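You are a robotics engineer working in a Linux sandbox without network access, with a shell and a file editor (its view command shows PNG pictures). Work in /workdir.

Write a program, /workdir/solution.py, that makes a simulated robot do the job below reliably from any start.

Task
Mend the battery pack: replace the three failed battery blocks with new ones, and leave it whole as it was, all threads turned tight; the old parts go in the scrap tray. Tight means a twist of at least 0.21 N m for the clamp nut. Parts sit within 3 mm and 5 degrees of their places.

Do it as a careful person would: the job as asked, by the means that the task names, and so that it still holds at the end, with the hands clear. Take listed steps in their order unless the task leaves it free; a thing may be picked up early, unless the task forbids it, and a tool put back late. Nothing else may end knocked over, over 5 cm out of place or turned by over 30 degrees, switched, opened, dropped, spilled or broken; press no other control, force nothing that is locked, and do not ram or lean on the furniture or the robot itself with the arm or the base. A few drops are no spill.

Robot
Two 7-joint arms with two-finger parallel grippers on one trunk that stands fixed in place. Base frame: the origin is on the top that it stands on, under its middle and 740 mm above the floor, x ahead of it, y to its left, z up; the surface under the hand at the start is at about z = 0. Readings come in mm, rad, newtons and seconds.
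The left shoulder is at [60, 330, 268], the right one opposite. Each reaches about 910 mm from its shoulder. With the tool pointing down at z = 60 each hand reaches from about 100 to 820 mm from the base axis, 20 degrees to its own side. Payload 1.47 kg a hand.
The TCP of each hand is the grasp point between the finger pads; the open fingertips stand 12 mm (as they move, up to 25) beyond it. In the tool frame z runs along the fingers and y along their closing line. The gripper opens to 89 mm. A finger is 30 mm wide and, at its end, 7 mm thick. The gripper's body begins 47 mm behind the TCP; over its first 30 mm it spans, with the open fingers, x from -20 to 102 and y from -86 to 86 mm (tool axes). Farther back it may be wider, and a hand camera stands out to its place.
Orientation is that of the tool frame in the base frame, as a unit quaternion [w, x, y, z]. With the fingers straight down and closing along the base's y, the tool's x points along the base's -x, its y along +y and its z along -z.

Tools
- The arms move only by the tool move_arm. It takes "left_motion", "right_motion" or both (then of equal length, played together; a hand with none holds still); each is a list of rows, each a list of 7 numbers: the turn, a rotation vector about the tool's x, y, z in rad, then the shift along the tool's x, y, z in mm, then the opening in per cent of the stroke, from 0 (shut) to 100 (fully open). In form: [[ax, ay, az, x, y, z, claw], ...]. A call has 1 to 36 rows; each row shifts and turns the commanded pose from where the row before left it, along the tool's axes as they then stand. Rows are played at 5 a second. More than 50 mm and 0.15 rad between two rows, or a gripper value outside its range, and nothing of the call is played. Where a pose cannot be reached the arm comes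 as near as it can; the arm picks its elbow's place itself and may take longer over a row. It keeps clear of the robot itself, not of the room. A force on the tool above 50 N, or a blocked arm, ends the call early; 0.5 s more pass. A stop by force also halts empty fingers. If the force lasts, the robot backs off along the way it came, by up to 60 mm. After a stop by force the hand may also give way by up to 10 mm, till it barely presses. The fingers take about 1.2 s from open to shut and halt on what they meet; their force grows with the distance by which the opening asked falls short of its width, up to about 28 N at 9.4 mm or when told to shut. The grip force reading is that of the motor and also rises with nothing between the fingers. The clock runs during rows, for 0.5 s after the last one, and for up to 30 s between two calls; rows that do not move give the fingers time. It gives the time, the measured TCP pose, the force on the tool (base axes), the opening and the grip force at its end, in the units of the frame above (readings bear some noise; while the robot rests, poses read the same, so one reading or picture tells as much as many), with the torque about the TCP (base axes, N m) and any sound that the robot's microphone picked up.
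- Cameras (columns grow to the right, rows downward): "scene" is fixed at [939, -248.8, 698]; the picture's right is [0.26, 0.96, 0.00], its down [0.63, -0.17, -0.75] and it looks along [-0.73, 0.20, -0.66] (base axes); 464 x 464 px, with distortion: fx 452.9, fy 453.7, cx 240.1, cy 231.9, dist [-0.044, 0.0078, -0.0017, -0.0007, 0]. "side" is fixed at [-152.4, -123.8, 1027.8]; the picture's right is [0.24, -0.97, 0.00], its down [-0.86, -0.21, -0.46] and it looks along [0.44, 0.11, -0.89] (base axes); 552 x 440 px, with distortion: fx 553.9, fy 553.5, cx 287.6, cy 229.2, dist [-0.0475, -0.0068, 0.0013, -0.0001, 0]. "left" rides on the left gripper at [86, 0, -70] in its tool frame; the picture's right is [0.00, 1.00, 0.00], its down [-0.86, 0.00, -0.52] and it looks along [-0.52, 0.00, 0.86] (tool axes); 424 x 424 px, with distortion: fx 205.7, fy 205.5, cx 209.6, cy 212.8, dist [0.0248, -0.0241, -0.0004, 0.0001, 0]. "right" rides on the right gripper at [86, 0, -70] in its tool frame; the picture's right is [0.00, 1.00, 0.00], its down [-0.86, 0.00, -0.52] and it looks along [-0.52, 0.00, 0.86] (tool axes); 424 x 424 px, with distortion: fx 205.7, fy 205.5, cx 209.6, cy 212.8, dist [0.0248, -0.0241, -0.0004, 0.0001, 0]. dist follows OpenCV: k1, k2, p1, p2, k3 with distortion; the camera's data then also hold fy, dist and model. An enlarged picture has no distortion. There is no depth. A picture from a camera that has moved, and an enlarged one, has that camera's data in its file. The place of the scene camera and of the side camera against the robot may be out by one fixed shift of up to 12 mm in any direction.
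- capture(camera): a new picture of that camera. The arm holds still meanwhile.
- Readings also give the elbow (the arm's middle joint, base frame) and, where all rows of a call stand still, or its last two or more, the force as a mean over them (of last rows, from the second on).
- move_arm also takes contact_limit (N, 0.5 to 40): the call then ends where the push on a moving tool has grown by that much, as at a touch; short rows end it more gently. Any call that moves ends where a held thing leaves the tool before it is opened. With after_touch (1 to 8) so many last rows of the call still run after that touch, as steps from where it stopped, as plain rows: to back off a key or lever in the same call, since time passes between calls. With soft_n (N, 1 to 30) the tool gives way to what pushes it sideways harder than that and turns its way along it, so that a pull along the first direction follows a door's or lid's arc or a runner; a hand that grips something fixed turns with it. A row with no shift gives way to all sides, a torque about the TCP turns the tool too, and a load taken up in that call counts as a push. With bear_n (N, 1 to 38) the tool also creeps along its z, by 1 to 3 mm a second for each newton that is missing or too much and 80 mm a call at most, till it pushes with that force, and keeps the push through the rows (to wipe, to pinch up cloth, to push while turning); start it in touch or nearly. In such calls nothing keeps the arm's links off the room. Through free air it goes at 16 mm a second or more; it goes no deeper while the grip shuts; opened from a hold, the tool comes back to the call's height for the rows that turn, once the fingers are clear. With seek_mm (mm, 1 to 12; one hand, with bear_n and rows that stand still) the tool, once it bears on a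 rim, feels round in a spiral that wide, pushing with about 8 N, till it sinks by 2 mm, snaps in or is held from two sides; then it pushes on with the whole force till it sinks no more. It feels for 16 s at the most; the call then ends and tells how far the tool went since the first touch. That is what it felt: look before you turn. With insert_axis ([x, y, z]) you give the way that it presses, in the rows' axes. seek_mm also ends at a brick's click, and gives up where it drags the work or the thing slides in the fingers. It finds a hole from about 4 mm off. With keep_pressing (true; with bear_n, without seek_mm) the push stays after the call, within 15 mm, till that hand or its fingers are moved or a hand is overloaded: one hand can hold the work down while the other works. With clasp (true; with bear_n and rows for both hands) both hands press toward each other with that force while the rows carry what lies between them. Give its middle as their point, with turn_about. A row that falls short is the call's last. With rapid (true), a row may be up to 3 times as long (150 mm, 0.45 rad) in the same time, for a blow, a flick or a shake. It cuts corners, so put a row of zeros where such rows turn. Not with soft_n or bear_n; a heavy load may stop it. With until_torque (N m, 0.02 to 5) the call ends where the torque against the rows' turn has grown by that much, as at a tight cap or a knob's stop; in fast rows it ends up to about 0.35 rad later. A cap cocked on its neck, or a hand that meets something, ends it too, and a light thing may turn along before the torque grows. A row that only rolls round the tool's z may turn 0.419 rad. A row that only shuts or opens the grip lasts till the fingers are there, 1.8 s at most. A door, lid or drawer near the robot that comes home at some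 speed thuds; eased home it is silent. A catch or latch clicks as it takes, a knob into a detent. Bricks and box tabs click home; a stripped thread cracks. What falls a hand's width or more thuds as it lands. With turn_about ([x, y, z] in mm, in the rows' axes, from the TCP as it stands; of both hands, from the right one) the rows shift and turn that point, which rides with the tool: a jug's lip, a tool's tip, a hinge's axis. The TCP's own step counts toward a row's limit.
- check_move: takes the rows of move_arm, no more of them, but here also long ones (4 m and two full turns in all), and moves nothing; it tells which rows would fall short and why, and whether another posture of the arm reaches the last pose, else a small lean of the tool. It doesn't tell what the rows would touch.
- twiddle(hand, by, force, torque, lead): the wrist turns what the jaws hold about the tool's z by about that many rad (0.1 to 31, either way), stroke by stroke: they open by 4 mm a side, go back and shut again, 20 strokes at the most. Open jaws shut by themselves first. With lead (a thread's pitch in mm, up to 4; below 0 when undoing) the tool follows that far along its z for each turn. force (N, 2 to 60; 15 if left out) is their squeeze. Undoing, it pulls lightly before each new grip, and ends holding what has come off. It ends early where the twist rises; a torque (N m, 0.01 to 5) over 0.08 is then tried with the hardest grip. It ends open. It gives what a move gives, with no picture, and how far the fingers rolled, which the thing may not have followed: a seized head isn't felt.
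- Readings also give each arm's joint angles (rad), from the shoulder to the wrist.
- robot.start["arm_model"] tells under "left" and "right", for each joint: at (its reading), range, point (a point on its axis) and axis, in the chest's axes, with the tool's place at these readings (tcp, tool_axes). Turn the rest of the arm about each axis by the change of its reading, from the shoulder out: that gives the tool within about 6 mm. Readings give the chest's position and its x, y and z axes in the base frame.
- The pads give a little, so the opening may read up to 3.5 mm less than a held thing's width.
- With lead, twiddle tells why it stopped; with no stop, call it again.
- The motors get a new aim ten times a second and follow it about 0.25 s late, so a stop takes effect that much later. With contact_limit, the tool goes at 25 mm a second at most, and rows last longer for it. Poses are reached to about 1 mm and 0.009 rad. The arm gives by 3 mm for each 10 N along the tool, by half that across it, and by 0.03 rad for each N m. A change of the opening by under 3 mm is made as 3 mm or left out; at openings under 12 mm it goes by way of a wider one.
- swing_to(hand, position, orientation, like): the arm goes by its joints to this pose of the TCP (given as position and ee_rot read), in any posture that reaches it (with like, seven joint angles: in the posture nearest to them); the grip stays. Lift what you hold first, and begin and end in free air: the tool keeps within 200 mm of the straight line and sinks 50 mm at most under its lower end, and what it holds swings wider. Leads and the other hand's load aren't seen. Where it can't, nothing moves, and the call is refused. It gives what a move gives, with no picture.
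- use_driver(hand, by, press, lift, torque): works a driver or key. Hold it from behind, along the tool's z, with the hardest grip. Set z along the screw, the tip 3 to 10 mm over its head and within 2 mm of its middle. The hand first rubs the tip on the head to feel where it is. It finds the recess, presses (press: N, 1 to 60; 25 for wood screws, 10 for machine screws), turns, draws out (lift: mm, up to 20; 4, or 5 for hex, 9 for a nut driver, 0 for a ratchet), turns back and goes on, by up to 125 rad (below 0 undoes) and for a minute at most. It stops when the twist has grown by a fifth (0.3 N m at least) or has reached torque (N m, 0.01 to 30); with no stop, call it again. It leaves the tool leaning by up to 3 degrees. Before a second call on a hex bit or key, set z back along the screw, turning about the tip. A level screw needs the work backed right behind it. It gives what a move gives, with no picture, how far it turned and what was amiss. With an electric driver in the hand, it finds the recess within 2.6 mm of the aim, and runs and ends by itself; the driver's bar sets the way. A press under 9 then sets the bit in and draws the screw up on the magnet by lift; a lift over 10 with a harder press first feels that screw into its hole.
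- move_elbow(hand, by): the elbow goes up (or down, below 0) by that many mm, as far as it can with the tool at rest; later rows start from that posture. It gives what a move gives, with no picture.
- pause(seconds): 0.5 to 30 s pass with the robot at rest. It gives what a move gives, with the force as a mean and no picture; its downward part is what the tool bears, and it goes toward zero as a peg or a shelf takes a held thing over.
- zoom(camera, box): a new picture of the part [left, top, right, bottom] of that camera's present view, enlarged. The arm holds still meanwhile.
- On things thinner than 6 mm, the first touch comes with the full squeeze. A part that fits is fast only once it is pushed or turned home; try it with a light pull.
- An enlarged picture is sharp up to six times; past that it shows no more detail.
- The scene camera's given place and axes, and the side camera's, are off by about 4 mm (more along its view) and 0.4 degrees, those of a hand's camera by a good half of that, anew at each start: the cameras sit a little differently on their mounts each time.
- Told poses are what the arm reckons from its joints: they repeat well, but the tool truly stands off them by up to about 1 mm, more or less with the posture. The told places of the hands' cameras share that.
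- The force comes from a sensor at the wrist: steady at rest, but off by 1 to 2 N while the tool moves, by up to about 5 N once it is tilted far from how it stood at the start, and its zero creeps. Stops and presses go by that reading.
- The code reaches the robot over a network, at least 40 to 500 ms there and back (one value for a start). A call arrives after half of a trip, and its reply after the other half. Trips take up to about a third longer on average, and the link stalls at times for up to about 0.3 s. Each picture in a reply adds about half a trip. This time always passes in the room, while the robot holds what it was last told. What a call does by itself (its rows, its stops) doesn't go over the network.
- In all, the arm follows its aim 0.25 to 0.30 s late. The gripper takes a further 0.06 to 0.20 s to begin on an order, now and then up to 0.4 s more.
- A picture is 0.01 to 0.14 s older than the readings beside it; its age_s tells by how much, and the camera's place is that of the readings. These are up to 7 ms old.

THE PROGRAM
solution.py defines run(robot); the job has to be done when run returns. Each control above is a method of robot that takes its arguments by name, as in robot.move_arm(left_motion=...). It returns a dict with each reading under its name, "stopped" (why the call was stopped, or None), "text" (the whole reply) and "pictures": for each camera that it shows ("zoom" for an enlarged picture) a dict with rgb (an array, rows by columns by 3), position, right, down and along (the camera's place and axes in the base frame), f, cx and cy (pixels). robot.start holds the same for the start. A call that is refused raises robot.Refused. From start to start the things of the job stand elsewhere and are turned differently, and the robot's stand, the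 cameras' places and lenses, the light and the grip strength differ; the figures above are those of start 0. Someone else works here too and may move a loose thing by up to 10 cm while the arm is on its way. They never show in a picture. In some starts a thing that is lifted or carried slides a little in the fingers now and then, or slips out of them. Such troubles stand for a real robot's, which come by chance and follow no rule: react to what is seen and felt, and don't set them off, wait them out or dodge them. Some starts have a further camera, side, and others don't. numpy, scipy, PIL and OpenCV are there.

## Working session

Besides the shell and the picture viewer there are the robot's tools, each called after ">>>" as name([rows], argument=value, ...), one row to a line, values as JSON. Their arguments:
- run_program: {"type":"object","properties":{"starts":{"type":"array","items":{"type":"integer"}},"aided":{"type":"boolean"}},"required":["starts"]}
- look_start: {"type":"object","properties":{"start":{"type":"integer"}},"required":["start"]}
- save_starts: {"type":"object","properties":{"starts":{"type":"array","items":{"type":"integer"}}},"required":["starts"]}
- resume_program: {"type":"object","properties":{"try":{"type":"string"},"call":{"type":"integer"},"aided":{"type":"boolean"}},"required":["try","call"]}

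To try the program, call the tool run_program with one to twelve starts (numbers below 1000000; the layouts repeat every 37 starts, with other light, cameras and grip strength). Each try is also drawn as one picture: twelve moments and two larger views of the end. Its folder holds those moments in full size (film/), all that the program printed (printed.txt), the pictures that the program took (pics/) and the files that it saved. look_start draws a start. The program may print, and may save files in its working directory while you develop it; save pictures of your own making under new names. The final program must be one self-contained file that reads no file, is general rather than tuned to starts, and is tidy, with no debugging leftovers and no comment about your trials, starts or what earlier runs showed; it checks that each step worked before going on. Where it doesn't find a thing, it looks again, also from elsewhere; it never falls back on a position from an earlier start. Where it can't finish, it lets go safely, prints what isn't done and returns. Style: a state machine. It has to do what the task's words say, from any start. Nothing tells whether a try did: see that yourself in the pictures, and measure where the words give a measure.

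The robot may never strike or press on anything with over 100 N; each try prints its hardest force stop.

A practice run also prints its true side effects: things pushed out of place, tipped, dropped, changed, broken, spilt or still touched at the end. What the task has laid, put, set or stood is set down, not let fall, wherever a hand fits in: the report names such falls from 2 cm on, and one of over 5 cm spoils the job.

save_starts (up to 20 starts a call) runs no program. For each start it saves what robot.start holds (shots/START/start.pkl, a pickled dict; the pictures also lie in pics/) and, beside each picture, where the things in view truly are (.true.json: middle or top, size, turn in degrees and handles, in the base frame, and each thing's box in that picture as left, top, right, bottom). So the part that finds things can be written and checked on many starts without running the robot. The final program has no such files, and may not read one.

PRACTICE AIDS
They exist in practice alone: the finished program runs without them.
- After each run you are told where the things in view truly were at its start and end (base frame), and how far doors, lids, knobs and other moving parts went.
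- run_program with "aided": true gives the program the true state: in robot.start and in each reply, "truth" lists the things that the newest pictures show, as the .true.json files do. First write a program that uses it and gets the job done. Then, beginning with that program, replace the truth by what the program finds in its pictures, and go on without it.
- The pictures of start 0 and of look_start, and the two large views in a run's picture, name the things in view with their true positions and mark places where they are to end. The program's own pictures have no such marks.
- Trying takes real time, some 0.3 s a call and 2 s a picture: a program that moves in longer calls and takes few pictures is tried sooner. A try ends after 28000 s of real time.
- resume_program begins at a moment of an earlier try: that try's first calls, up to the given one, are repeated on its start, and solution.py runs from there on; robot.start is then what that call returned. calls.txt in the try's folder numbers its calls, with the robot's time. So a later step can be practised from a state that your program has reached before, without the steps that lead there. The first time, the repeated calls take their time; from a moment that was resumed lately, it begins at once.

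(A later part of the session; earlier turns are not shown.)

```bash
cd /workdir && cat src/f_job.py
```

```text
# ---------------------------------------------------------------- handling

# How far each freedom of a pose may be off before a fit: x, y, z, roll, pitch, yaw.
STANDING, END_SEEN, IN_HAND = (5, 5, 0.01, 0.01, 0.01, 4), (0.1, 5, 0.7, 0.01, 0.01, 2), (0.3, 0.4, 3, 0.1, 1.5, 0.3)
# Shifts along and across a part, and turns, that are tried in turn when it does not go in.
NUDGES = ((0, 0, 0), (0, 0, 0), (1.4, 0, 0), (-1.4, 0, 0), (0, 1.4, 0), (0, -1.4, 0), (0, 0, 0.5), (0, 0, -0.5),
          (2, 2, 0), (-2, -2, 0), (2, -2, 0), (-2, 2, 0))
GOOD_FIT = 0.45


class Hands:
    """The skills that the steps of the job are made of. One arm works at a time; the other is parked."""

    def __init__(self, robot, parts):
        self.arms = [Arm(robot, side) for side in ('left', 'right')]
        self.bench = Bench(parts, self.arms)

    def travel(self, target):
        self.arm.fly(self.bench.route(self.arm, target))

    def approach(self, T):
        self.travel(self.bench.hover(self.arm, T))

    def rise(self):
        self.arm.play(self.arm.line(self.bench.hover(self.arm, self.arm.aim), 12))

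    def park(self, arm):
        if not arm.parked:
            self.arm = arm
            self.travel(arm.upright(330, arm.sign * 500, 380, np.clip(arm.winding(arm.aim), 60, 300)))
            arm.parked = True

    def use(self, arm):
        self.park(self.arms[arm is self.arms[0]])
        self.arm = arm

    def nearest(self, T):
        return min(self.arms, key=lambda arm: arm.polar(T)[0])

    def can_go(self, T):
        """Whether the working arm gets to a pose, coming from above."""
        above = self.bench.hover(self.arm, T)
        return self.arm.reaches(self.bench.route(self.arm, above) + self.arm.line(T, 20, above))

    def descend(self, target, slack, overshoot=0.0):
        """Goes straight down to a pose, feeling its way; tells whether it came within slack mm of it."""
        arm = self.arm
        arm.fly(arm.line(raised(target, arm.aim[2, 3] - target[2, 3])))
        for limit in (4, 9):
            arm.feel(raised(target, -overshoot), limit)
            if arm.pose[2, 3] < target[2, 3] + slack:
                return True
        return False

    # -- finding

    def find(self, views, parts, centre, half):
        """Places parts of one kind on the table, where the views show such a thing that is not yet known."""
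        model, missing = parts[0].model, list(parts)
        for score, T in detect(views, model, centre, half, 2.5 if model.grasp else 4.0, count=len(parts) + 6):
            if missing and score > 0.6 and self.bench.gap(raised(T, 2)[:3, 3], *missing) > 0:
                part = missing.pop(0)
                part.place, part.pose = 'table', T
        return not missing

    def sight(self, part, spread=STANDING):
        """Looks at a part where it is thought to be and refines its pose; tells whether it is there."""
        view = self.arm.look(apply(part.pose, corners(part.model)))
        T, _, quality = fit([view], part.model, part.pose, spread)
        if quality > GOOD_FIT:
            part.pose = levelled(T, part.pose[2, 3])
        return quality > GOOD_FIT

    def look_round(self, part):
        """Looks from higher up for a part that is no longer where it was."""
        arm, centre = self.arm, part.pose[:2, 3]
        self.rise()
        self.travel(levelled(arm.aim, 300) @ DOWN)
        if not self.find([arm.look()], [part], centre, (140, 140)):
            part.place = 'unknown'
            raise Trouble(f'the {part.name} is not where it was')

    # -- taking

    def grasps(self, part, arms):
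        """Ways to take a part, the best first, as (arm, tool pose in the part's frame, opening, whether it is plain)."""
        height, width, opening = part.model.grasp
        loose = part.place != 'pack'
        flips = range(0, 360, 30 if part.model is NUT else 180)
        shifts = (0, -0.2, 0.2) if loose and part.model is not NUT else (0,)
        leans = (0, -15, 15, -30, 30, -45, 45) if loose and height > 50 else (0,)
        openings = (opening, width + 5) if loose else (SLOT_OPENING if height > 50 else opening,)
        ways = []
        for arm, flip, shift, lean, gape in product(arms, flips, shifts, leans, openings):
            grip = pose(shift * part.model.size[0], 0, height, flip) @ DOWN @ pose(pitch=lean)
            tool = part.pose @ grip
            points, radius = apply(tool, gripper_points(gape)), arm.polar(tool)[0]
            skip = (part,) if loose else ('pack',)
            if radius > 720 or points[:, 2].min() < 1 or not self.bench.admits(arm, tool, gape, 3, *skip, 'table'):
                continue
            cost = (abs(radius - 400) / 30 + abs(arm.winding(tool) - arm.winding(arm.aim)) / 60 + (opening - gape) / 2
                    + 4 * max(10 - self.bench.gap(points, *skip).min(), 0) + 30 * bool(shift or lean) + abs(lean) / 3)
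            ways.append((cost, arm, grip, gape, not (shift or lean)))
        return [way[1:] for way in sorted(ways, key=lambda way: way[0])]

    def close_in(self, part, grip):
        """Lowers the open fingers round a part, looking on the way; tells whether it stayed where it was."""
        (length, _, height), planned = part.model.size, part.pose
        loose, long = part.place != 'pack', length > 200
        self.approach(part.pose @ grip @ pose(x=length / 2 - 90 if long else 0))    # with the near end in view
        there = self.sight(part) or not loose
        above = height + 8 + fingertip(self.arm.opening) - part.model.grasp.height
        for lift in (above, 0) if loose and height < 50 else (0,):
            if there and np.linalg.norm((part.pose - planned)[:3, 3]) > 12:
                self.rise()
                return False
            there = (there and self.descend(raised(part.pose @ grip, lift), 2.5)
                     and (not loose or self.sight(part, END_SEEN if long else STANDING)))
        if not there:
            self.look_round(part) if loose else self.rise()
        return there

    def reach_for(self, part, arms, suits=lambda arm, grip: True):
        """Brings open fingers round a part, following it if it is moved.

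        Tells whether the grip is a plain one that suits what is to come.
        """
        for _ in range(5):
            ways = [(plain and suits(arm, grip), arm, grip, opening) for arm, grip, opening, plain in self.grasps(part, arms)]
            for good, arm, grip, opening in ways[:40]:
                self.use(arm)
                arm.opening = opening
                if self.can_go(part.pose @ grip):
                    break
            else:
                raise Trouble(f'no hand gets to the {part.name}')
            if self.close_in(part, grip):
                return good
        raise Trouble(f'the fingers do not get round the {part.name}')

    def grip(self, part):
        self.arm.set_fingers(0)
        if abs(self.arm.width - part.model.grasp.width) > 3.5:
            raise Trouble(f'the fingers did not close on the {part.name}')

    def take_up(self, part):
        """Counts the part between the fingers as held. They centre it and square it up."""
        arm = self.arm
        held = inv(arm.pose) @ part.pose
        turn = wrap(heading(arm.pose) - heading(part.pose), 180 if part.model.period == 360 else 360)
        arm.load, arm.held, part.place = part, pose(y=-held[1, 3]) @ held @ pose(yaw=turn), 'hand'

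    def pick(self, part, arms, suits=lambda arm, grip: True):
        """Takes a part up. If it lies so that it cannot be held as needed, it is first moved to a better spot."""
        for _ in range(3):
            good = self.reach_for(part, arms, suits)
            self.grip(part)
            self.take_up(part)
            self.rise()
            if good:
                return
            self.put_aside()
        raise Trouble(f'the {part.name} cannot be held as needed')

    def measure_load(self):
        """Sees how the load sits in the fingers, in which it may have slid or tipped."""
        arm = self.arm
        model, pads = arm.load.model, pose(z=arm.load.model.grasp.height - 15)
        view = arm.look(apply(arm.pose @ arm.held, corners(model)), hide_load=False)
        model = model._replace(marks=placed(model.marks, inv(pads)))
        fits = [fit([view], model, raised(arm.pose @ arm.held @ pads, -drop), IN_HAND, (4, 2, 1, 1))
                for drop in (0, 5, 10, 15)]
        T, _, quality = next((result for result in fits if result[2] > 0.7), max(fits, key=lambda result: result[2]))
        if quality < GOOD_FIT:
            raise Trouble(f'the {arm.load.name} sits askew in the fingers')
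        arm.held = inv(arm.pose) @ T @ inv(pads)

    # -- placing

    def let_go(self, place, height, opening):
        arm, part = self.arm, self.arm.load
        arm.load, part.place, part.pose = None, place, levelled(arm.pose @ arm.held, height)
        arm.set_fingers(opening)

    def bring_over(self, spots):
        """Carries the load over the first of the spots that the arm gets to, and gives that spot."""
        for spot in islice(spots, 30):
            if self.can_go(spot @ inv(self.arm.held)):
                self.approach(spot @ inv(self.arm.held))
                return spot
        raise Trouble(f'there is no room for the {self.arm.load.name}')

    def set_down(self, spot, place):
        """Stands the load on a spot that the hand is over, and checks that it stays there."""
        part = self.arm.load
        self.measure_load()
        if not self.descend(spot @ inv(self.arm.held), 4, overshoot=6):
            self.bench.bare[np.linalg.norm(self.bench.floor - spot[:3, 3], axis=-1) < 40] = 0
            raise Trouble(f'the {part.name} met something on its way down')
        self.let_go(place, spot[2, 3], part.model.grasp.opening)
        self.rise()
        if not self.sight(part):
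            self.look_round(part)

    def put_aside(self):
        arm, part = self.arm, self.arm.load
        spot = self.bring_over(spot for _, spot in self.bench.free_spots(arm, part, inv(arm.held)))
        part.spot = None
        self.set_down(spot, 'table')

    def insert(self, goal, slack, holds=lambda: True):
        """Brings the load down into its seat, trying round it while it does not go in."""
        for x, y, yaw in NUDGES:
            self.approach(goal @ inv(self.arm.held))
            self.measure_load()
            if self.descend(goal @ pose(x, y, 0, yaw) @ inv(self.arm.held), slack, overshoot=5) and holds():
                return
            self.rise()
        raise Trouble(f'the {self.arm.load.name} does not go into its place')

    # -- threads

    def stroke(self, nut, way, **options):
        """Takes a fresh grip on a nut and turns it clockwise (way 1) or back (way -1) as far as the wrist goes."""
        arm, axis = self.arm, nut.pose[:2, 3]
        if arm.opening < NUT.grasp.width:
            arm.set_fingers(NUT.grasp.width + 9)
        start = pose(*axis, nut.pose[2, 3] + NUT.grasp.height, heading(arm.aim)) @ DOWN
        arm.spin(start, axis, -way * max(arm.room(-way), 0))
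        self.grip(nut)
        turned, stopped = arm.spin(arm.aim, axis, way * arm.room(way), THREAD, **options)
        nut.pose = raised(nut.pose, -turned * THREAD / 360)
        return turned, stopped

    def on_thread(self):
        """Tries the nut in the fingers with a light pull; if it comes off, it stays lifted."""
        arm, before = self.arm, self.arm.aim
        if not arm.feel(raised(before, 6), 5, 1.5):
            return False
        arm.play([before])
        return True


# ---------------------------------------------------------------- the job

class State(Enum):
    SURVEY = auto()
    CALIBRATE = auto()
    MAKE_ROOM = auto()
    UNDO_NUT = auto()
    LIFT_BAR = auto()
    READ_BLOCKS = auto()
    SCRAP_BLOCK = auto()
    FIT_BLOCK = auto()
    FIT_BAR = auto()
    PRESS_BAR = auto()
    START_NUT = auto()
    TIGHTEN_NUT = auto()
    RECOVER = auto()
    FINISH = auto()


class Job(Hands):
    """The state machine. Each state is a method of the same name; what comes next follows from where the parts are."""

    SETBACKS = 3
    TORQUE = 0.3
    VIEWPOINTS = ((240, 200, 36), (430, 330, 200), (400, 150, 120), (300, 480, 290))   # x, y to the own side, winding

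    def __init__(self, robot):
        self.pack, self.tray = Part('pack', PACK), Part('scrap tray', TRAY)
        self.nuts = [Part('clamp nut', NUT, pose(0, y, NUT_SEAT)) for y in (-STUD, STUD)]
        self.clamp = Part('clamp bar', CLAMP_BAR, CLAMP_SEAT)
        self.bus_bars = [Part('red bus bar', RED_BAR, RED_SEAT), Part('black bus bar', BLACK_BAR, BLACK_SEAT)]
        self.spares = [Part('new block', NEW_BLOCK) for _ in range(3)]
        self.failed = []
        self.parts = [self.pack, self.tray, *self.spares, self.clamp, *self.bus_bars, *self.nuts]
        super().__init__(robot, self.parts)

    def empty_slots(self):
        filled = [block.home for block in self.spares if block.place == 'pack']
        return [block.home for block in self.failed if not any(block.home is home for home in filled)]

    def to_do(self):
        """The states that are still to come, in their order, each with what it works on."""
        if any(part.place == 'unknown' for part in self.parts):
            yield State.SURVEY, None
        yield from ((State.CALIBRATE, arm) for arm in self.arms if arm.pack is None)
        if any(nut.arm is None for nut in self.nuts):
            yield State.MAKE_ROOM, None
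        if not self.failed or self.empty_slots():
            yield from ((State.UNDO_NUT, nut) for nut in self.nuts if nut.place == 'pack')
            yield from ((State.LIFT_BAR, bar) for bar in (self.clamp, *self.bus_bars) if bar.place == 'pack')
        if not self.failed:
            yield State.READ_BLOCKS, None
        yield from ((State.SCRAP_BLOCK, block) for block in self.failed if block.place != 'tray')
        yield from ((State.FIT_BLOCK, home) for home in self.empty_slots())
        for bar in (*self.bus_bars, self.clamp):
            if bar.place != 'pack':
                yield State.FIT_BAR, bar
            if not bar.fast:
                yield State.PRESS_BAR, bar
        yield from ((State.START_NUT, nut) for nut in self.nuts if nut.place != 'pack')
        yield from ((State.TIGHTEN_NUT, nut) for nut in self.nuts[::-1] if not nut.fast)

    def run(self, refused):
        state, subject, setbacks = State.SURVEY, None, 0
        while state is not State.FINISH:
            try:
                getattr(self, state.name.lower())(subject)
                state, subject = next(self.to_do(), (State.FINISH, None))
            except (Trouble, refused) as trouble:
                print(f'{state.name}: {trouble}')
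                setbacks += 1
                state = State.RECOVER if setbacks <= self.SETBACKS else State.FINISH
        self.finish(refused)

    # -- looking

    def survey(self, _):
        """Looks over the table with both hands, from more and more sides, until every part is found."""
        views = []
        for x, y, winding in self.VIEWPOINTS:
            for self.arm in self.arms:
                self.arm.opening = Arm.STROKE
                self.travel(self.arm.upright(x, self.arm.sign * y, 380, winding))
                views.append(self.arm.look())
            if self.pack.place == 'unknown':
                if not self.find(views, [self.pack], (350, 0), (220, 330)):
                    continue
                for part in (self.pack, self.clamp, *self.bus_bars, *self.nuts):
                    part.place, part.pose = 'pack', self.pack.pose @ (np.eye(4) if part.home is None else part.home)
                self.bench.chart(views, self.pack)
            for model in (TRAY, NEW_BLOCK, FAILED_BLOCK, CLAMP_BAR, RED_BAR, BLACK_BAR, NUT):
                missing = [part for part in self.parts if part.model is model and part.place == 'unknown']
                if missing:
                    self.find(views, missing, (340, 0), (320, 630))
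            if all(part.place != 'unknown' for part in self.parts):
                return
        raise Trouble('not everything is to be seen')

    def make_room(self, _):
        """Chooses an arm and a spot on the table for each part that has to come off, the long ones first."""
        for part in (self.clamp, *self.bus_bars, *self.nuts):
            arms = [self.nearest(part.pose)] if part.model is NUT else self.arms
            grip = pose(z=part.model.grasp.height) @ DOWN
            choices = [(*best, arm) for arm in arms for best in islice(self.bench.free_spots(arm, part, grip), 1)]
            if not choices:
                raise Trouble(f'there is no room for the {part.name}')
            _, part.spot, part.arm = min(choices, key=lambda choice: choice[0])

    def calibrate(self, arm):
        """Finds the pack and the camera's mount together, from the bus bars' signs seen with the wrist all round."""
        self.use(arm)
        arm.opening, arm.mount, views = Arm.STROKE, np.eye(4), []
        for along, height, winding in ((0, 290, 45), (-60, 210, 45), (0, 200, 130), (60, 210, 220), (0, 200, 310)):
            self.travel(arm.upright(*apply(self.pack.pose, (0, arm.sign * along, height)), winding))
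            views.append(arm.look(apply(self.pack.pose, patch(0, 0, 84, 120, 220 if views else 360))))
        T = detect(views[:1], PACK, self.pack.pose[:2, 3], (24, 24), 3)[0][1]
        T, rough, _ = fit(views[:1], PACK, T, (5, 5, 0.01, 0.01, 0.01, 2), (6, 3, 1.5), (3, 3, 6, 0.3, 0.3, 0.3))
        for view in views:
            view.camera = view.told @ rough
        T, fine, quality = fit(views, PACK, T, (5, 5, 0.01, 0.15, 0.15, 2), (8, 5, 3, 1.5, 1), (3, 3, 3, 0.3, 0.3, 0.3))
        if quality < 0.6:
            raise Trouble(f'the pack is not seen well by the {arm.side} camera')
        arm.mount, arm.pack = rough @ fine, levelled(T, 0)
        self.pack.pose = arm.pack
        for part in (self.clamp, *self.bus_bars, *self.nuts):
            part.pose = arm.pack @ part.home

    def read_blocks(self, _):
        """Tells the failed blocks by their orange labels."""
        arm, views = self.arm, []
        arm.opening = Arm.STROKE
        labels = np.array([grid((0, y), (20, 6), 2, BLOCK_TOP).reshape(-1, 3) for y in SLOTS])
        for winding in (40, 130, 220):
            self.travel(arm.upright(*arm.pack[:2, 3], 230, winding))
            views.append(arm.look())
            maps, _ = mosaic(views, ('orange', 'green'), apply(arm.pack, labels))
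            lead = (maps['orange'] - maps['green']).mean(1)
            if (lead > 0).sum() == len(self.spares) and abs(lead).min() > 0.25:
                for y in np.array(SLOTS)[lead > 0]:
                    block = Part('failed block', FAILED_BLOCK, pose(0, y, FLOOR))
                    block.place, block.pose = 'pack', arm.pack @ block.home
                    self.failed.append(block)
                self.parts += self.failed
                return
        raise Trouble('the failed blocks cannot be told')

    # -- taking apart

    def undo_nut(self, nut):
        arm = nut.arm
        nut.fast, nut.pose = False, levelled(arm.pack @ nut.home, nut.pose[2, 3])
        self.reach_for(nut, [arm])
        nut.seat = levelled(nut.pose, NUT_START)
        for _ in range(16):
            self.stroke(nut, -1)
            if nut.pose[2, 3] > NUT_START - THREAD and not self.on_thread():
                break
        else:
            raise Trouble('the clamp nut does not come off')
        arm.load, arm.held, nut.place = nut, inv(pose(z=NUT.grasp.height) @ DOWN), 'hand'
        self.rise()
        self.put_aside()

    def lift_bar(self, bar):
        arm = bar.arm
        bar.pose = arm.pack @ bar.home
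        self.reach_for(bar, [arm])
        self.grip(bar)
        self.take_up(bar)
        bar.seat, bar.fast = levelled(arm.pose @ arm.held, bar.home[2, 3]), bar is self.clamp
        self.measure_load()
        bar.seat = levelled(arm.pose @ arm.held, bar.home[2, 3])
        arm.play(arm.line(raised(arm.aim, 16), 4))
        self.rise()
        self.put_aside()

    def scrap_block(self, block):
        arm = self.nearest(self.tray.pose)
        if block.place == 'pack':
            block.pose = arm.pack @ block.home
        self.pick(block, [arm])
        for _ in range(4):
            before = self.tray.pose
            spots = [before @ pose(x, 0, 4, yaw) for x in (-66, 66, 0) for yaw in (-90, 90)]
            spot = self.bring_over(spot for spot in spots
                                   if self.bench.admits(arm, spot @ inv(arm.held), 46, 6, self.tray))
            if not self.sight(self.tray):
                self.look_round(self.tray)
            if np.linalg.norm((self.tray.pose - before)[:3, 3]) < 10:
                return self.set_down(spot, 'tray')
            for other in self.failed:
                if other.place == 'tray':
                    other.pose = self.tray.pose @ inv(before) @ other.pose
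        raise Trouble('the scrap tray does not stay put')

    # -- putting together

    def fit_block(self, home):
        def suits(arm, grip):
            return self.bench.admits(arm, arm.pack @ home @ grip, SLOT_OPENING, 8, 'pack')

        block = min((block for block in self.spares if block.place == 'table'),
                    key=lambda block: abs(self.nearest(block.pose).polar(block.pose)[0] - 400))
        self.pick(block, self.arms, suits)
        self.insert(self.arm.pack @ home, 3)
        self.let_go('pack', FLOOR, SLOT_OPENING)
        block.home = home
        self.rise()
        if not self.sight(block):
            raise Trouble('the new block does not stand right in the pack')

    def fit_bar(self, bar):
        self.pick(bar, [bar.arm])
        rest = 0 if bar is self.clamp else BAR_REST - BAR_SEAT
        self.insert(raised(bar.seat, rest), 2.2)
        self.let_go('pack', bar.home[2, 3] + rest, bar.model.grasp.opening)
        self.rise()

    def press_bar(self, bar):
        """Pushes on the handle with shut fingers until the bar snaps home, giving way to sideways forces."""
        arm = bar.arm
        self.use(arm)
        arm.set_fingers(0)
        handle = levelled(bar.seat, BAR_SEAT + bar.model.size[2] + fingertip(0)) @ DOWN
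        self.approach(handle)
        arm.rest()
        idle = arm.force
        arm.feel(raised(handle, -3), 4)
        touch, push = arm.aim, np.zeros(3)
        for _ in range(16):
            arm.play([pose(*push[:2] / 9, -3 if push[2] < 15 else -1.5) @ arm.aim] * 3)
            push = arm.force - idle
            bar.fast = arm.heard('snap')
            if bar.fast or push[2] > 40:
                break
        arm.play(arm.line(touch, 5))
        self.rise()
        if not bar.fast:
            raise Trouble(f'the {bar.name} did not snap home')
        bar.pose = levelled(bar.pose, BAR_SEAT)

    def start_nut(self, nut):
        """Sets a nut on its stud and runs it down, but not yet so far that it could tip the clamp bar."""
        def caught():
            arm.spin(raised(arm.aim, -1.2), (arm.pose @ arm.held)[:2, 3], arm.room(1), THREAD)
            return self.on_thread()

        arm = nut.arm
        self.pick(nut, [arm])
        self.insert(arm.upright(*nut.seat[:3, 3], 180 + arm.sign * Arm.WRIST) @ DOWN, 2, caught)
        height = (arm.pose @ arm.held)[2, 3]
        self.let_go('pack', height, NUT.grasp.width + 9)
        nut.pose = levelled(nut.seat, height)
        while nut.pose[2, 3] > NUT_SEAT + 1.6 * THREAD:
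            if self.stroke(nut, 1, until_torque=self.TORQUE / 2)[1]:
                break
        arm.set_fingers(NUT.grasp.opening)
        self.rise()

    def tighten_nut(self, nut):
        """Turns a nut until, with a fresh grip, it bears the full twist and hardly moves."""
        arm = nut.arm
        self.use(arm)
        arm.opening = NUT.grasp.opening
        tool = arm.upright(*nut.pose[:2, 3], nut.pose[2, 3] + NUT.grasp.height, 180 + arm.sign * Arm.WRIST)
        self.approach(tool)
        if arm.feel(tool, 6):
            raise Trouble('the fingers do not get round the clamp nut')
        stopped, total = False, 0
        for _ in range(10):
            turned, stopped = self.stroke(nut, 1, until_torque=self.TORQUE, step=3 if stopped else 12)
            total += turned
            if stopped and turned < 20:
                break
        else:
            raise Trouble('the clamp nut does not get tight')
        arm.set_fingers(NUT.grasp.opening)
        self.rise()
        nut.fast = True
        if total > 60:      # that may have eased the other one
            self.nuts[nut is self.nuts[0]].fast = False

    # -- ending

    def recover(self, _):
        """Frees the working hand: what it holds is put aside, else it opens a little and rises."""
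        arm = self.arm
        if arm.load is None and arm.opening == 0:
            arm.set_fingers(arm.width + 3.5)
        self.rise()
        if arm.load is not None:
            self.put_aside()

    def finish(self, refused):
        try:
            self.recover(None)
            for arm in self.arms:
                self.park(arm)
        except (Trouble, refused) as trouble:
            print(f'FINISH: {trouble}')
        left = [state.name.lower().replace('_', ' ') for state, _ in self.to_do()]
        print('Not done: ' + ', '.join(left) if left else 'The pack is mended.')


def run(robot):
    Job(robot).run(robot.Refused)
```

```bash
cd /workdir && cat build.py dev/harness.py dev/fv.py
```

```text
import sys,glob,argparse
ap=argparse.ArgumentParser(); ap.add_argument('--dev',action='store_true'); ap.add_argument('--resume'); ap.add_argument('--stop',default=''); ap.add_argument('--extra'); a=ap.parse_args()
s=''.join(open(f).read() for f in sorted(glob.glob('/workdir/src/*.py')))
if a.dev:
    call=int(a.resume.split('_')[-1][:-4]) if a.resume else 0
    s+=f"\nRESUME={('/workdir/'+a.resume) if a.resume else None!r}; CALL0={call}; STOP={a.stop.split(',') if a.stop else None!r}\n"+open('/workdir/dev/harness.py').read()
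    if a.extra: s+='\n'+open(a.extra).read()
compile(s,'solution.py','exec'); open('/workdir/solution.py','w').write(s); print(len(s.splitlines()),'lines')

# ======== dev harness (not part of the final program)
import pickle, os, sys, time, traceback
np.set_printoptions(precision=2, suppress=True, linewidth=220)
LOG = open('log.txt', 'w')
def log(*a): print(*a, file=LOG, flush=True)
MODELS = {k: v for k, v in globals().items() if isinstance(v, Model)}
def mname(m): return next((k for k, v in MODELS.items() if v.pattern is m.pattern), '?')
TRUE_NAME = {'NEW_BLOCK': 'battery block', 'FAILED_BLOCK': 'failed battery block', 'RED_BAR': 'red bus bar', 'BLACK_BAR': 'black bus bar',
             'CLAMP_BAR': 'clamp bar', 'NUT': 'clamp nut', 'TRAY': 'scrap tray', 'PACK': 'clamp bar'}
class D: calls = CALL0; truth = None; pic = 0; clock = 0.0; job = None; last = {}
def yawp(T): return np.r_[T[:3, 3], heading(T)]
class Proxy:
    def __init__(s, r): s.r = r; s.start = r.start; s.Refused = r.Refused
    def __getattr__(s, name):
        f = getattr(s.r, name)
        def call(**kw):
            D.calls += 1
            try: r = f(**kw)
            except Exception as e: log('REFUSED', name, e); raise
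            if r.get('truth') is not None and name in ('capture', 'zoom'): D.truth = r['truth']
            if name == 'move_arm':
                h = 'left' if 'left_motion' in kw else 'right'; rows = np.array(kw[h + '_motion']); D.clock = r['clock']; D.last = r
                ex = [l.replace('the force on the tool changed by as much as was asked; the commanded pose now lies on the row\'s line, as far along as the tool got', 'touch')[:170] for l in r['text'].split('\n') if not l.startswith(('left_', 'right_', 'chest', 'clock', 'stops so')) and 'joints allow' not in l]
                q = r[h + '_ee_rot']; R = Rotation.from_quat([*q[1:], q[0]]).as_matrix(); o = {k: v for k, v in kw.items() if 'motion' not in k}
                log(f"{D.calls} {r['clock']:.1f} {h[0]} {sys._getframe(3).f_code.co_name}/{sys._getframe(2).f_code.co_name} n{len(rows)} {list(o.values()) or ''} p{r[h+'_position']} y{np.degrees(np.arctan2(-R[0,1],R[1,1])):.1f} j{np.degrees(r[h+'_joint angles'][6]):.0f}",
                    f"F{np.round(r.get(h+'_mean force', r[h+'_ft_force']),1)} T{r[h+'_ft_torque'][2]} w{r[h+'_width']}", *ex)
            elif name == 'check_move': log(D.calls, 'check', r['text'][:200])
            return r
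        return call
def true_of(model, T):
    n = TRUE_NAME[mname(model)]
    if model is not MODELS[mname(model)]: model = MODELS[mname(model)]; T = T @ pose(z=15 - model.grasp.height)
    c = apply(T, (0, 0, 80 if model is PACK else model.size[2] / 2))
    ts = [t for t in D.truth or [] if t['name'] == n and 'centre' in t]
    if not ts: return None
    t = min(ts, key=lambda t: np.linalg.norm(np.array(t['centre']) - c))
    e = c - t['centre']; yw = t['yaw'] + (90 if 'block' in n or model is PACK or model is TRAY else 0)
    return f"err{e} dyaw{0 if model is NUT else wrap(heading(T) - yw, 360 if model is NEW_BLOCK else 180):.1f} tilt{t.get('tilt')}"
_View = View.__init__
def view_init(s, picture, mount=np.eye(4), cover=()):
    _View(s, picture, mount, cover); D.pic += 1; s.n = D.pic
    p = {k: v for k, v in picture.items() if k != 'rgb'}; p['png'] = cv2.imencode('.png', picture['rgb'])[1]
    os.makedirs('v', exist_ok=True)
    a = D.job.arm if D.job else None
    pickle.dump(dict(pic=p, mount=mount, cover=list(cover), truth=D.truth, tool=a and a.pose, width=a and a.width, side=a and a.side), open(f'v/{D.pic:03d}.pkl', 'wb'))
View.__init__ = view_init
_fit = fit
FITS = []
def fit(views, model, T, spread, *a, **k):
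    r = _fit(views, model, T, spread, *a, **k); who = sys._getframe(1).f_code.co_name
    if who == '<listcomp>': who = sys._getframe(2).f_code.co_name
    if who != 'measure_load' or r[2] > 0.4: log(f"   FIT {who} v{views[0].n} {mname(model)} q{r[2]:.2f} d{untwist(inv(T) @ r[0])}", true_of(model, r[0]) or '', f"mount{untwist(r[1])}" if model is PACK else '')
    FITS.append(dict(who=who, views=[v.n for v in views], model=mname(model), prior=T, spread=spread, args=a, result=r[0], q=r[2])); pickle.dump(FITS, open('fits.pkl', 'wb'))
    return r
_detect = detect
def detect(views, model, *a, **k):
    r = _detect(views, model, *a, **k)
    log(f"   DETECT v{views[0].n} {mname(model)}", [(round(float(s), 2), *np.round(yawp(T)[[0, 1, 3]]).astype(int).tolist()) for s, T in r[:6]])
    return r
_rise = Hands.measure_load
def measure_load(s):
    h = s.arm.held; _rise(s); log('   HELD', untwist(s.arm.held @ DOWN), 'change', untwist(inv(h) @ s.arm.held))
Hands.measure_load = measure_load
class P(pickle.Pickler):
    def persistent_id(s, o):
        if isinstance(o, Proxy): return 'robot'
        if isinstance(o, Model): return mname(o)
        if isinstance(o, type) and o in (Job, Arm, Part, Bench, View): return o.__name__
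class U(pickle.Unpickler):
    def persistent_load(s, k): return D.robot if k == 'robot' else globals()[k]
def wrap_state(name):
    f = getattr(Job, name)
    def g(s, subject):
        if sys._getframe(1).f_code.co_name == 'run':
            log(f"=== {name} {getattr(subject, 'name', getattr(subject, 'side', ''))} call {D.calls} t {D.clock:.0f}")
            P(open(f'state_{D.calls}.pkl', 'wb')).dump(s)
            if STOP and name in STOP: raise KeyboardInterrupt
        try: return f(s, subject)
        except Trouble as e: log('!!! TROUBLE', name, e); raise
    setattr(Job, name, g)
for st in State:
    if st.name not in ('FINISH', 'DONE'): wrap_state(st.name.lower())
def run(robot):
    D.robot = Proxy(robot); D.truth = robot.start.get('truth')
    if RESUME:
        job = U(open(RESUME, 'rb')).load(); D.job = job
        first = next(job.to_do()); sv = job.survey
        def once(_): job.__dict__.pop('survey')
        job.survey = once
    else: job = Job(D.robot); D.job = job
    try:
        if 'experiment' in globals(): experiment(job)
        else: job.run(robot.Refused)
    except KeyboardInterrupt: print('stopped')
    except Exception: log(traceback.format_exc()); print(traceback.format_exc()[-600:])
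    print(f'clock {D.clock:.0f} calls {D.calls}')
"""offline: reload views / fits of a run"""
import sys,pickle,glob
sys.path.insert(0,'/workdir'); sys.path.insert(0,'/workdir/dev')
from viz import *
def view(run,n):
    d=pickle.load(open(f'/workdir/runs/{run}/v/{n:03d}.pkl','rb')); p=dict(d['pic']); p['rgb']=cv2.imdecode(p['png'],1)
    v=View(p,d['mount'],d['cover']); v.d=d; return v
def fits(run): return pickle.load(open(f'/workdir/runs/{run}/fits.pkl','rb'))
def show(v,model,T,s=2,span=1):
    im=draw(v,[],s); e=find_edges(v,v.camera,model,T,span)
    px=v.project(apply(T,e[:,:3]))[0]; size=np.linalg.norm(e[:,5:7],axis=1); miss=((px-e[:,3:5])*e[:,5:7]).sum(1)
    ok=(e[:,7]>0)&(abs(miss)<0.5+0.6*size)
    for p,o in zip(px,ok): cv2.circle(im,tuple((((p+0.5)*s-0.5)*16).astype(int)),20,(255,255,0) if o else (255,0,255),-1,cv2.LINE_AA,4)
    return im
if __name__=='__main__':
    ims=[];lab=[]
    for a in sys.argv[3:]:
        run,ns=a.split(':')
        for n in map(int,ns.split(',')):
            v=view(run,n); F=[f for f in fits(run) if f['views']==[n]]
            if F:
                f=F[0]; ims.append(show(v,globals()[f['model']],f['result'],float(sys.argv[2]))); lab.append(f"{run} v{n} q{f['q']:.2f}")
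            else: ims.append(draw(v,[],float(sys.argv[2]))); lab.append(f'{run} v{n}')
    mont(ims,'/workdir/tmp/m.png',int(sys.argv[1]),1,lab)
```

```bash
cd /workdir && python build.py --dev && ls runs | tail -8
```

```text
1315 lines
012_start42
012_start43
012_start44
012_start45
012_start46
013_start0
014_start0
014_start3
```

>>> run_program(starts=[0,3], aided=true)

```text
start 0: the program ran to its end; ended at 473 s after 245 calls; force stops 0; side effects: none; picture: runs/015_start0/film.png
truly, at the start (base frame, mm): battery block middle [201.0, 297.0, 33.0], turned -143.0 degrees; battery block middle [315.0, 53.0, 39.0], turned -90.0 degrees; battery block middle [116.0, 73.0, 33.0], turned 34.0 degrees; battery block middle [315.0, -31.0, 39.0], turned -90.0 degrees; battery block middle [315.0, -73.0, 39.0], turned -90.0 degrees; battery block middle [374.0, 286.0, 33.0], turned -106.0 degrees; clamp bar middle [315.0, -10.0, 80.0], turned -90.0 degrees; red bus bar middle [353.0, -10.0, 84.0], turned -90.0 degrees; black bus bar middle [277.0, -10.0, 84.0], turned -90.0 degrees; clamp nut middle [315.0, 130.0, 91.0], turned -90.0 degrees; clamp nut middle [315.0, -150.0, 91.0], turned -90.0 degrees; failed battery block middle [315.0, 95.0, 39.0], turned -90.0 degrees; failed battery block middle [315.0, 11.0, 39.0], turned -90.0 degrees; failed battery block middle [315.0, -115.0, 39.0], turned -90.0 degrees; scrap tray top [295.0, -340.0, 4.0], turned -90.0 degrees; leaflet middle [556.0, -5.0, 133.0], turned -88.0 degrees
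truly, at the end (base frame, mm): battery block middle [201.0, 297.0, 33.0], turned -143.0 degrees; battery block middle [315.0, 53.0, 39.0], turned -90.0 degrees; battery block middle [116.0, 73.0, 33.0], turned 34.0 degrees; battery block middle [315.0, -31.0, 39.0], turned -90.0 degrees; battery block middle [315.0, -73.0, 39.0], turned -90.0 degrees; battery block middle [374.0, 286.0, 33.0], turned -106.0 degrees; clamp bar middle [169.0, -59.0, 12.0], turned -105.0 degrees; red bus bar middle [411.0, 449.0, 12.0], turned -30.0 degrees; black bus bar middle [284.0, -198.0, 8.0], turned -170.0 degrees; clamp nut middle [390.0, 376.0, 15.0], turned 71.0 degrees; clamp nut middle [510.0, -348.0, 15.0], turned -129.0 degrees; failed battery block middle [315.0, 95.0, 39.0], turned -90.0 degrees; failed battery block middle [160.0, 180.0, 33.0], turned -135.0 degrees; failed battery block middle [363.0, -345.0, 37.0], turned 0.0 degrees; scrap tray top [295.0, -340.0, 4.0], turned -90.0 degrees; scrap tray middle [295.0, -340.0, 20.0], turned -90.0 degrees
UNDO_NUT: the clamp nut sits askew in the fingers
LIFT_BAR: the black bus bar slipped out of the fingers
SCRAP_BLOCK: the failed block met something on its way down
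SCRAP_BLOCK: the failed block met something on its way down
Not done: scrap block, scrap block, fit block, fit block, fit block, fit bar, press bar, fit bar, press bar, fit bar, start nut, start nut, tighten nut, tighten nut
clock 473 calls 245

start 3: the program ran to its end; ended at 551 s after 261 calls; force stops 0; side effects: none; picture: runs/015_start3/film.png
truly, at the start (base frame, mm): battery block middle [489.0, 30.0, 33.0], turned -147.0 degrees; battery block middle [365.0, 53.0, 39.0], turned -90.0 degrees; battery block middle [456.0, 393.0, 33.0], turned -165.0 degrees; battery block middle [365.0, -31.0, 39.0], turned -90.0 degrees; battery block middle [365.0, -73.0, 39.0], turned -90.0 degrees; battery block middle [183.0, 342.0, 33.0], turned -129.0 degrees; clamp bar middle [365.0, -10.0, 80.0], turned -90.0 degrees; red bus bar middle [403.0, -10.0, 84.0], turned -90.0 degrees; black bus bar middle [327.0, -10.0, 84.0], turned -90.0 degrees; clamp nut middle [365.0, 130.0, 91.0], turned -90.0 degrees; clamp nut middle [365.0, -150.0, 91.0], turned -90.0 degrees; failed battery block middle [365.0, 95.0, 39.0], turned -90.0 degrees; failed battery block middle [365.0, 11.0, 39.0], turned -90.0 degrees; failed battery block middle [365.0, -115.0, 39.0], turned -90.0 degrees; scrap tray top [345.0, -340.0, 4.0], turned -90.0 degrees; scrap tray middle [345.0, -340.0, 20.0], turned -90.0 degrees
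truly, at the end (base frame, mm): battery block middle [489.0, 30.0, 33.0], turned -147.0 degrees; battery block middle [365.0, 53.0, 39.0], turned -90.0 degrees; battery block middle [456.0, 393.0, 33.0], turned -165.0 degrees; battery block middle [365.0, -31.0, 39.0], turned -90.0 degrees; battery block middle [365.0, -73.0, 39.0], turned -90.0 degrees; battery block middle [183.0, 342.0, 33.0], turned -129.0 degrees; clamp bar middle [220.0, -30.0, 12.0], turned -90.0 degrees; red bus bar middle [150.0, -61.0, 12.0], turned -90.0 degrees; black bus bar middle [219.0, 201.0, 12.0], turned -150.0 degrees; clamp nut middle [491.0, 270.0, 15.0], turned 122.0 degrees; clamp nut middle [559.0, -298.0, 15.0], turned 56.0 degrees; failed battery block middle [365.0, 95.0, 39.0], turned -90.0 degrees; failed battery block middle [365.0, 12.0, 39.0], turned -90.0 degrees; failed battery block middle [409.0, -340.0, 37.0], turned -1.0 degrees; scrap tray top [345.0, -340.0, 4.0], turned -90.0 degrees; scrap tray middle [345.0, -340.0, 20.0], turned -90.0 degrees
SCRAP_BLOCK: the failed block slipped out of the fingers
SURVEY: not everything is to be seen
SURVEY: not everything is to be seen
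SURVEY: not everything is to be seen
Not done: survey, scrap block, scrap block, fit block, fit block, fit block, fit bar, press bar, fit bar, press bar, fit bar, start nut, start nut, tighten nut, tighten nut
clock 551 calls 261
```

```bash
cd /workdir && grep -E '===|FIT|TROUBLE|DETECT|heard|HELD' runs/015_start0/log.txt | cut -c1-200
```

```text
=== survey  call 0 t 0
   DETECT v3 PACK [(0.96, 310, -12, 0), (0.35, 394, -284, -178), (0.28, 206, -208, -89), (0.27, 154, -316, 6), (0.23, 486, -8, -10), (0.17, 414, 184, 165)]
   DETECT v3 TRAY [(0.9, 296, -344, 180), (0.14, 376, 20, 53), (0.09, 468, -124, 170), (0.04, 292, 176, 93), (0.03, 452, 204, 93), (0.03, 656, -164, 178)]
   DETECT v3 NEW_BLOCK [(0.93, 198, 295, -54), (0.92, 372, 282, -17), (0.89, 112, 70, 125), (0.64, 375, 250, 31), (0.63, 318, -75, -4), (0.62, 318, 52, -4)]
=== calibrate left call 4 t 4
   DETECT v5 PACK [(0.97, 313, -12, 0)]
   FIT calibrate v5 PACK q0.78 d[ 0.89  0.43  0.    0.    0.   -0.54] err[-1.11 -1.57  0.  ] dyaw-0.5 tilt0 mount[-0.21 -0.85  3.39  0.02 -0.03 -0.03]
   FIT calibrate v5 PACK q0.82 d[ 0.46  1.7   0.   -0.04  0.03  0.44] err[-0.59  0.18 -0.  ] dyaw-0.1 tilt0 mount[-0.51 -1.85 -0.28 -0.21  0.33 -0.14]
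=== calibrate right call 15 t 33
   DETECT v10 PACK [(0.97, 314, -13, 0)]
   FIT calibrate v10 PACK q0.78 d[ 0.23  0.94 -0.   -0.    0.   -0.26] err[-0.4  -1.93 -0.  ] dyaw-0.3 tilt0 mount[-0.33 -0.02 -0.85 -0.01 -0.02 -0.01]
   FIT calibrate v10 PACK q0.92 d[0.55 1.35 0.   0.02 0.01 0.28] err[ 0.16 -0.62  0.  ] dyaw0.0 tilt0 mount[ 0.28 -0.1   1.17  0.02  0.27 -0.19]
=== make_room  call 26 t 59
=== undo_nut clamp nut call 26 t 59
   FIT sight v15 NUT q0.68 d[ 0.32  0.96 -0.   -0.   -0.   -0.47] err[ 0.51  0.37 -0.5 ] dyaw0.0 tilt0 
   FIT measure_load v16 NUT q0.55 d[-0.05  0.11 -0.29 -0.   -1.59  0.  ] err[ 1.12 -1.2  -1.09] dyaw0.0 tilt0 
   FIT measure_load v16 NUT q0.55 d[-0.01  0.1   4.65 -0.   -1.6   0.  ] err[ 1.14 -1.22 -1.15] dyaw0.0 tilt0 
   HELD [-0.62  0.11 38.35  0.   -1.6  -0.  ] change [ 0.62  0.11 -0.35 -0.   -1.6   0.  ]
   FIT sight v17 NUT q0.79 d[-1.65  0.31  0.   -0.   -0.    0.41] err[-0.81 -0.24  0.  ] dyaw0.0 tilt0 
=== undo_nut clamp nut call 74 t 158
   FIT sight v18 NUT q0.71 d[ 1.06 -0.25 -0.    0.    0.    0.21] err[ 0.66 -0.12 -0.5 ] dyaw0.0 tilt0 
   FIT measure_load v19 NUT q0.45 d[-0.04 -0.15  0.62 -0.   -1.64  0.  ] err[-0.85  2.55 -1.88] dyaw0.0 tilt0 
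   FIT measure_load v19 NUT q0.45 d[ 0.   -0.13  5.48 -0.   -1.63  0.  ] err[-0.86  2.61 -2.01] dyaw0.0 tilt0 
!!! TROUBLE undo_nut the clamp nut sits askew in the fingers
=== recover clamp nut call 118 t 258
   FIT measure_load v20 NUT q0.64 d[-0.05  0.07 -0.57  0.   -1.66 -0.  ] err[-0.11  2.27 -1.07] dyaw0.0 tilt0 
   FIT measure_load v20 NUT q0.56 d[-0.02  0.06  4.36  0.   -1.76 -0.  ] err[-0.09  2.32 -1.14] dyaw0.0 tilt0 
   HELD [-0.61  0.07 38.56 -0.   -1.66  0.  ] change [ 0.61  0.07 -0.56  0.   -1.66 -0.  ]
   FIT sight v21 NUT q0.89 d[-3.15  0.29  0.   -0.   -0.    0.04] err[-1.03  0.41  0.  ] dyaw0.0 tilt0 
=== lift_bar clamp bar call 127 t 270
   FIT sight v22 CLAMP_BAR q0.77 d[-0.63 -1.03  0.    0.   -0.    0.01] err[ 0.39 -0.5   0.  ] dyaw-0.1 tilt0 
   FIT measure_load v23 CLAMP_BAR q0.60 d[ 0.    0.04  0.43 -0.   -0.18 -0.  ] err[ 0.81 -0.48  0.43] dyaw-0.3 tilt0 
   FIT measure_load v23 CLAMP_BAR q0.55 d[-0.   -0.01 -0.33 -0.    0.67  0.01] err[ 0.86 -0.6  -5.33] dyaw-0.3 tilt0 
   HELD [-0.41  0.04 34.07 -0.08 -0.26  0.  ] change [ 0.06  0.04  0.43 -0.   -0.18 -0.  ]
   FIT measure_load v24 CLAMP_BAR q0.90 d[-0.    0.15 -0.13  0.    0.14 -0.13] err[ 0.67 -0.51  0.2 ] dyaw-0.4 tilt0 
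   FIT measure_load v24 CLAMP_BAR q0.59 d[-0.    0.01 -0.87  0.    0.82 -0.01] err[ 0.78 -0.64 -5.54] dyaw-0.3 tilt0 
   FIT measure_load v24 CLAMP_BAR q0.47 d[ 0.   -0.1   1.15 -0.   -0.25  0.08] err[ 0.93 -0.52 -8.52] dyaw-0.2 tilt0 
   HELD [-0.36  0.19 34.2  -0.08 -0.12  0.13] change [-0.05  0.15 -0.13  0.    0.14 -0.13]
   FIT sight v25 CLAMP_BAR q0.85 d[ 1.18  0.29  0.   -0.   -0.    0.11] err[0.62 0.4  0.  ] dyaw0.2 tilt0 
=== lift_bar red bus bar call 144 t 295
   FIT sight v26 RED_BAR q0.84 d[-0.05 -1.08  0.    0.    0.   -0.07] err[0.44 0.01 0.  ] dyaw-0.2 tilt0 
   FIT measure_load v27 RED_BAR q0.90 d[-0.08  0.31  0.87  0.    0.22 -0.04] err[ 0.47 -0.08  0.88] dyaw-0.0 tilt0 
   FIT measure_load v27 RED_BAR q0.92 d[-0.07  0.31  5.    0.   -0.13 -0.04] err[ 0.47 -0.06 -0.  ] dyaw-0.0 tilt0 
   FIT measure_load v27 RED_BAR q0.88 d[-0.06  0.31  9.74  0.   -0.24 -0.04] err[ 0.47 -0.04 -0.26] dyaw-0.0 tilt0 
   HELD [ 0.13  0.31 27.82 -0.16  0.22  0.03] change [-0.14  0.31  0.87  0.    0.22 -0.04]
152 305.5 l g/lift_bar n4  p[353.1, -9.8, 116.6] y89.8 j-45 F[ 0.2  0.2 -1.4] T0.03 w14.0 heard: pop
   FIT measure_load v28 RED_BAR q0.44 d[ 0.26  0.37 -6.85  0.   -0.48 -0.03] err[-0.52  0.72  4.93] dyaw-0.1 tilt0 
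   FIT measure_load v28 RED_BAR q0.43 d[ 0.31  0.39 -2.91  0.   -0.87 -0.04] err[-0.58  0.74  3.87] dyaw-0.1 tilt0 
   FIT measure_load v28 RED_BAR q0.84 d[ 0.35  0.41 -0.56  0.    0.24 -0.04] err[-0.6   0.74  1.21] dyaw-0.1 tilt0 
   FIT measure_load v28 RED_BAR q0.93 d[ 0.34  0.43  3.7   0.   -0.07 -0.04] err[-0.61  0.74  0.48] dyaw-0.1 tilt0 
   HELD [-0.15  0.72 38.39 -0.16  0.46  0.08] change [  0.31   0.38 -10.56   0.     0.24  -0.04]
   FIT sight v29 RED_BAR q0.90 d[-0.12  0.35  0.   -0.   -0.    0.1 ] err[-0.53  1.52  0.  ] dyaw0.1 tilt0 
=== lift_bar black bus bar call 161 t 320
   FIT sight v30 BLACK_BAR q0.76 d[ 0.12  0.34  0.    0.   -0.   -0.13] err[-0.19 -0.47  0.  ] dyaw-0.1 tilt0 
   FIT measure_load v31 BLACK_BAR q0.78 d[ 0.16 -0.09  0.19  0.    0.04  0.13] err[-0.19 -0.63  0.19] dyaw-0.0 tilt0 
   HELD [ 0.36 -0.09 27.11 -0.    0.2  -0.13] change [ 0.15 -0.09  0.19  0.    0.04  0.13]
170 335.6 r g/lift_bar n4  p[276.8, -11.1, 115.4] y-90.0 j-36 F[-0.2 -0.2 -0.7] T0.01 w16.0 heard: pop
!!! TROUBLE lift_bar the black bus bar slipped out of the fingers
=== recover black bus bar call 173 t 340
=== survey  call 174 t 342
   DETECT v32 BLACK_BAR [(0.73, 275, -195, 10), (0.67, 260, -5, 89), (0.61, 332, -612, 0), (0.56, 265, 592, 180), (0.52, 505, -108, 91), (0.45, 452, 52, 91)]
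=== read_blocks  call 178 t 354
=== scrap_block failed block call 180 t 361
   FIT sight v35 FAILED_BLOCK q0.97 d[ 0.47 -0.07 -0.    0.   -0.    0.03] err[ 0.65 -0.66 -0.  ] dyaw0.0 tilt0 
   FIT sight v36 TRAY q0.84 d[ 1.47 -3.66  0.    0.   -0.    0.28] err[-0.45 -0.33  0.  ] dyaw0.1 tilt0 
   FIT measure_load v37 FAILED_BLOCK q0.80 d[ 0.02 -0.69 -0.34  0.01 -0.34  0.15] err[-0.38  0.75 -0.54] dyaw0.1 tilt0 
   HELD [ 0.35 -0.68 62.44  0.1  -0.34 -0.15] change [ 0.29 -0.68 -0.34  0.01 -0.34  0.15]
   FIT sight v38 FAILED_BLOCK q0.84 d[-0.18 -0.08  0.    0.   -0.    0.05] err[-0.14 -0.26  0.  ] dyaw-0.5 tilt0 
=== scrap_block failed block call 197 t 393
   FIT sight v39 FAILED_BLOCK q0.88 d[-0.09 -0.18 -0.   -0.   -0.    0.01] err[ 0.06 -0.76 -0.  ] dyaw0.0 tilt0 
   FIT sight v40 TRAY q0.84 d[-0.3   0.08 -0.   -0.    0.    0.03] err[-0.15 -0.41 -0.  ] dyaw0.1 tilt0 
   FIT measure_load v41 FAILED_BLOCK q0.73 d[-0.06 -0.43 -0.88  0.01  2.24 -0.12] err[-0.41 -1.38  1.93] dyaw0.0 tilt0 
   FIT measure_load v41 FAILED_BLOCK q0.83 d[-0.04 -0.5   2.2   0.01  0.12 -0.02] err[-0.35 -0.85  0.  ] dyaw0.1 tilt0 
   HELD [  -2.37    0.43   61.95    3.15   -0.17 -179.85] change [-1.88 -0.43 -0.84  0.01  2.24 -0.12]
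!!! TROUBLE scrap_block the failed block met something on its way down
=== recover failed block call 211 t 415
   FIT measure_load v42 FAILED_BLOCK q0.73 d[-0.07  0.56  0.21 -0.01  1.17  0.2 ] err[-0.36 -0.06  1.41] dyaw-0.5 tilt1 
   FIT measure_load v42 FAILED_BLOCK q0.92 d[-0.    0.56  3.12 -0.01 -0.96  0.2 ] err[ 0.05 -0.46 -0.68] dyaw-0.5 tilt1 
   HELD [ -3.38  -0.12  61.7   -4.98   0.17 179.85] change [-1.02  0.55  0.22 -0.01  1.17  0.2 ]
   FIT sight v43 FAILED_BLOCK q0.96 d[ 1.81  0.25 -0.   -0.   -0.    0.05] err[ 0.58 -1.03 -0.  ] dyaw0.2 tilt0 
=== scrap_block failed block call 220 t 430
   FIT sight v44 FAILED_BLOCK q0.97 d[-0.04  0.05 -0.   -0.   -0.   -0.02] err[ 0.58 -0.97 -0.  ] dyaw0.2 tilt0 
   FIT sight v45 FAILED_BLOCK q0.90 d[-0.07  0.1   0.   -0.   -0.   -0.03] err[ 0.61 -0.85  0.  ] dyaw0.2 tilt0 
   FIT sight v46 TRAY q0.84 d[ 0.12 -0.02 -0.   -0.    0.    0.02] err[-0.28 -0.39 -0.  ] dyaw0.2 tilt0 
   FIT measure_load v47 FAILED_BLOCK q0.70 d[-0.08  0.02  1.61  0.    2.2   0.08] err[-0.98 -1.01  2.13] dyaw0.2 tilt0 
   FIT measure_load v47 FAILED_BLOCK q0.53 d[ 0.01  0.1   1.38 -0.   -2.8  -0.  ] err[-1.07  0.26 -3.1 ] dyaw0.1 tilt0 
   HELD [ -2.92  -0.02  59.55  -3.61   0.07 179.89] change [-1.87  0.02  1.65  0.    2.2   0.08]
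!!! TROUBLE scrap_block the failed block met something on its way down
   FIT measure_load v48 FAILED_BLOCK q0.73 d[-0.04  0.38 -0.14 -0.01  1.3   0.17] err[0.03 0.91 1.75] dyaw0.2 tilt1 
   FIT measure_load v48 FAILED_BLOCK q0.98 d[ 0.03  0.32  2.79 -0.01 -0.75  0.2 ] err[ 0.4   0.48 -0.33] dyaw0.2 tilt1 
   HELD [ -4.03  -0.39  59.63  -5.66   0.07 179.66] change [-1.1   0.38 -0.13 -0.01  1.3   0.17]
   FIT sight v49 FAILED_BLOCK q0.95 d[ 0.64  0.25 -0.   -0.   -0.   -0.08] err[ 0.28 -0.78 -0.  ] dyaw-0.4 tilt0 
```

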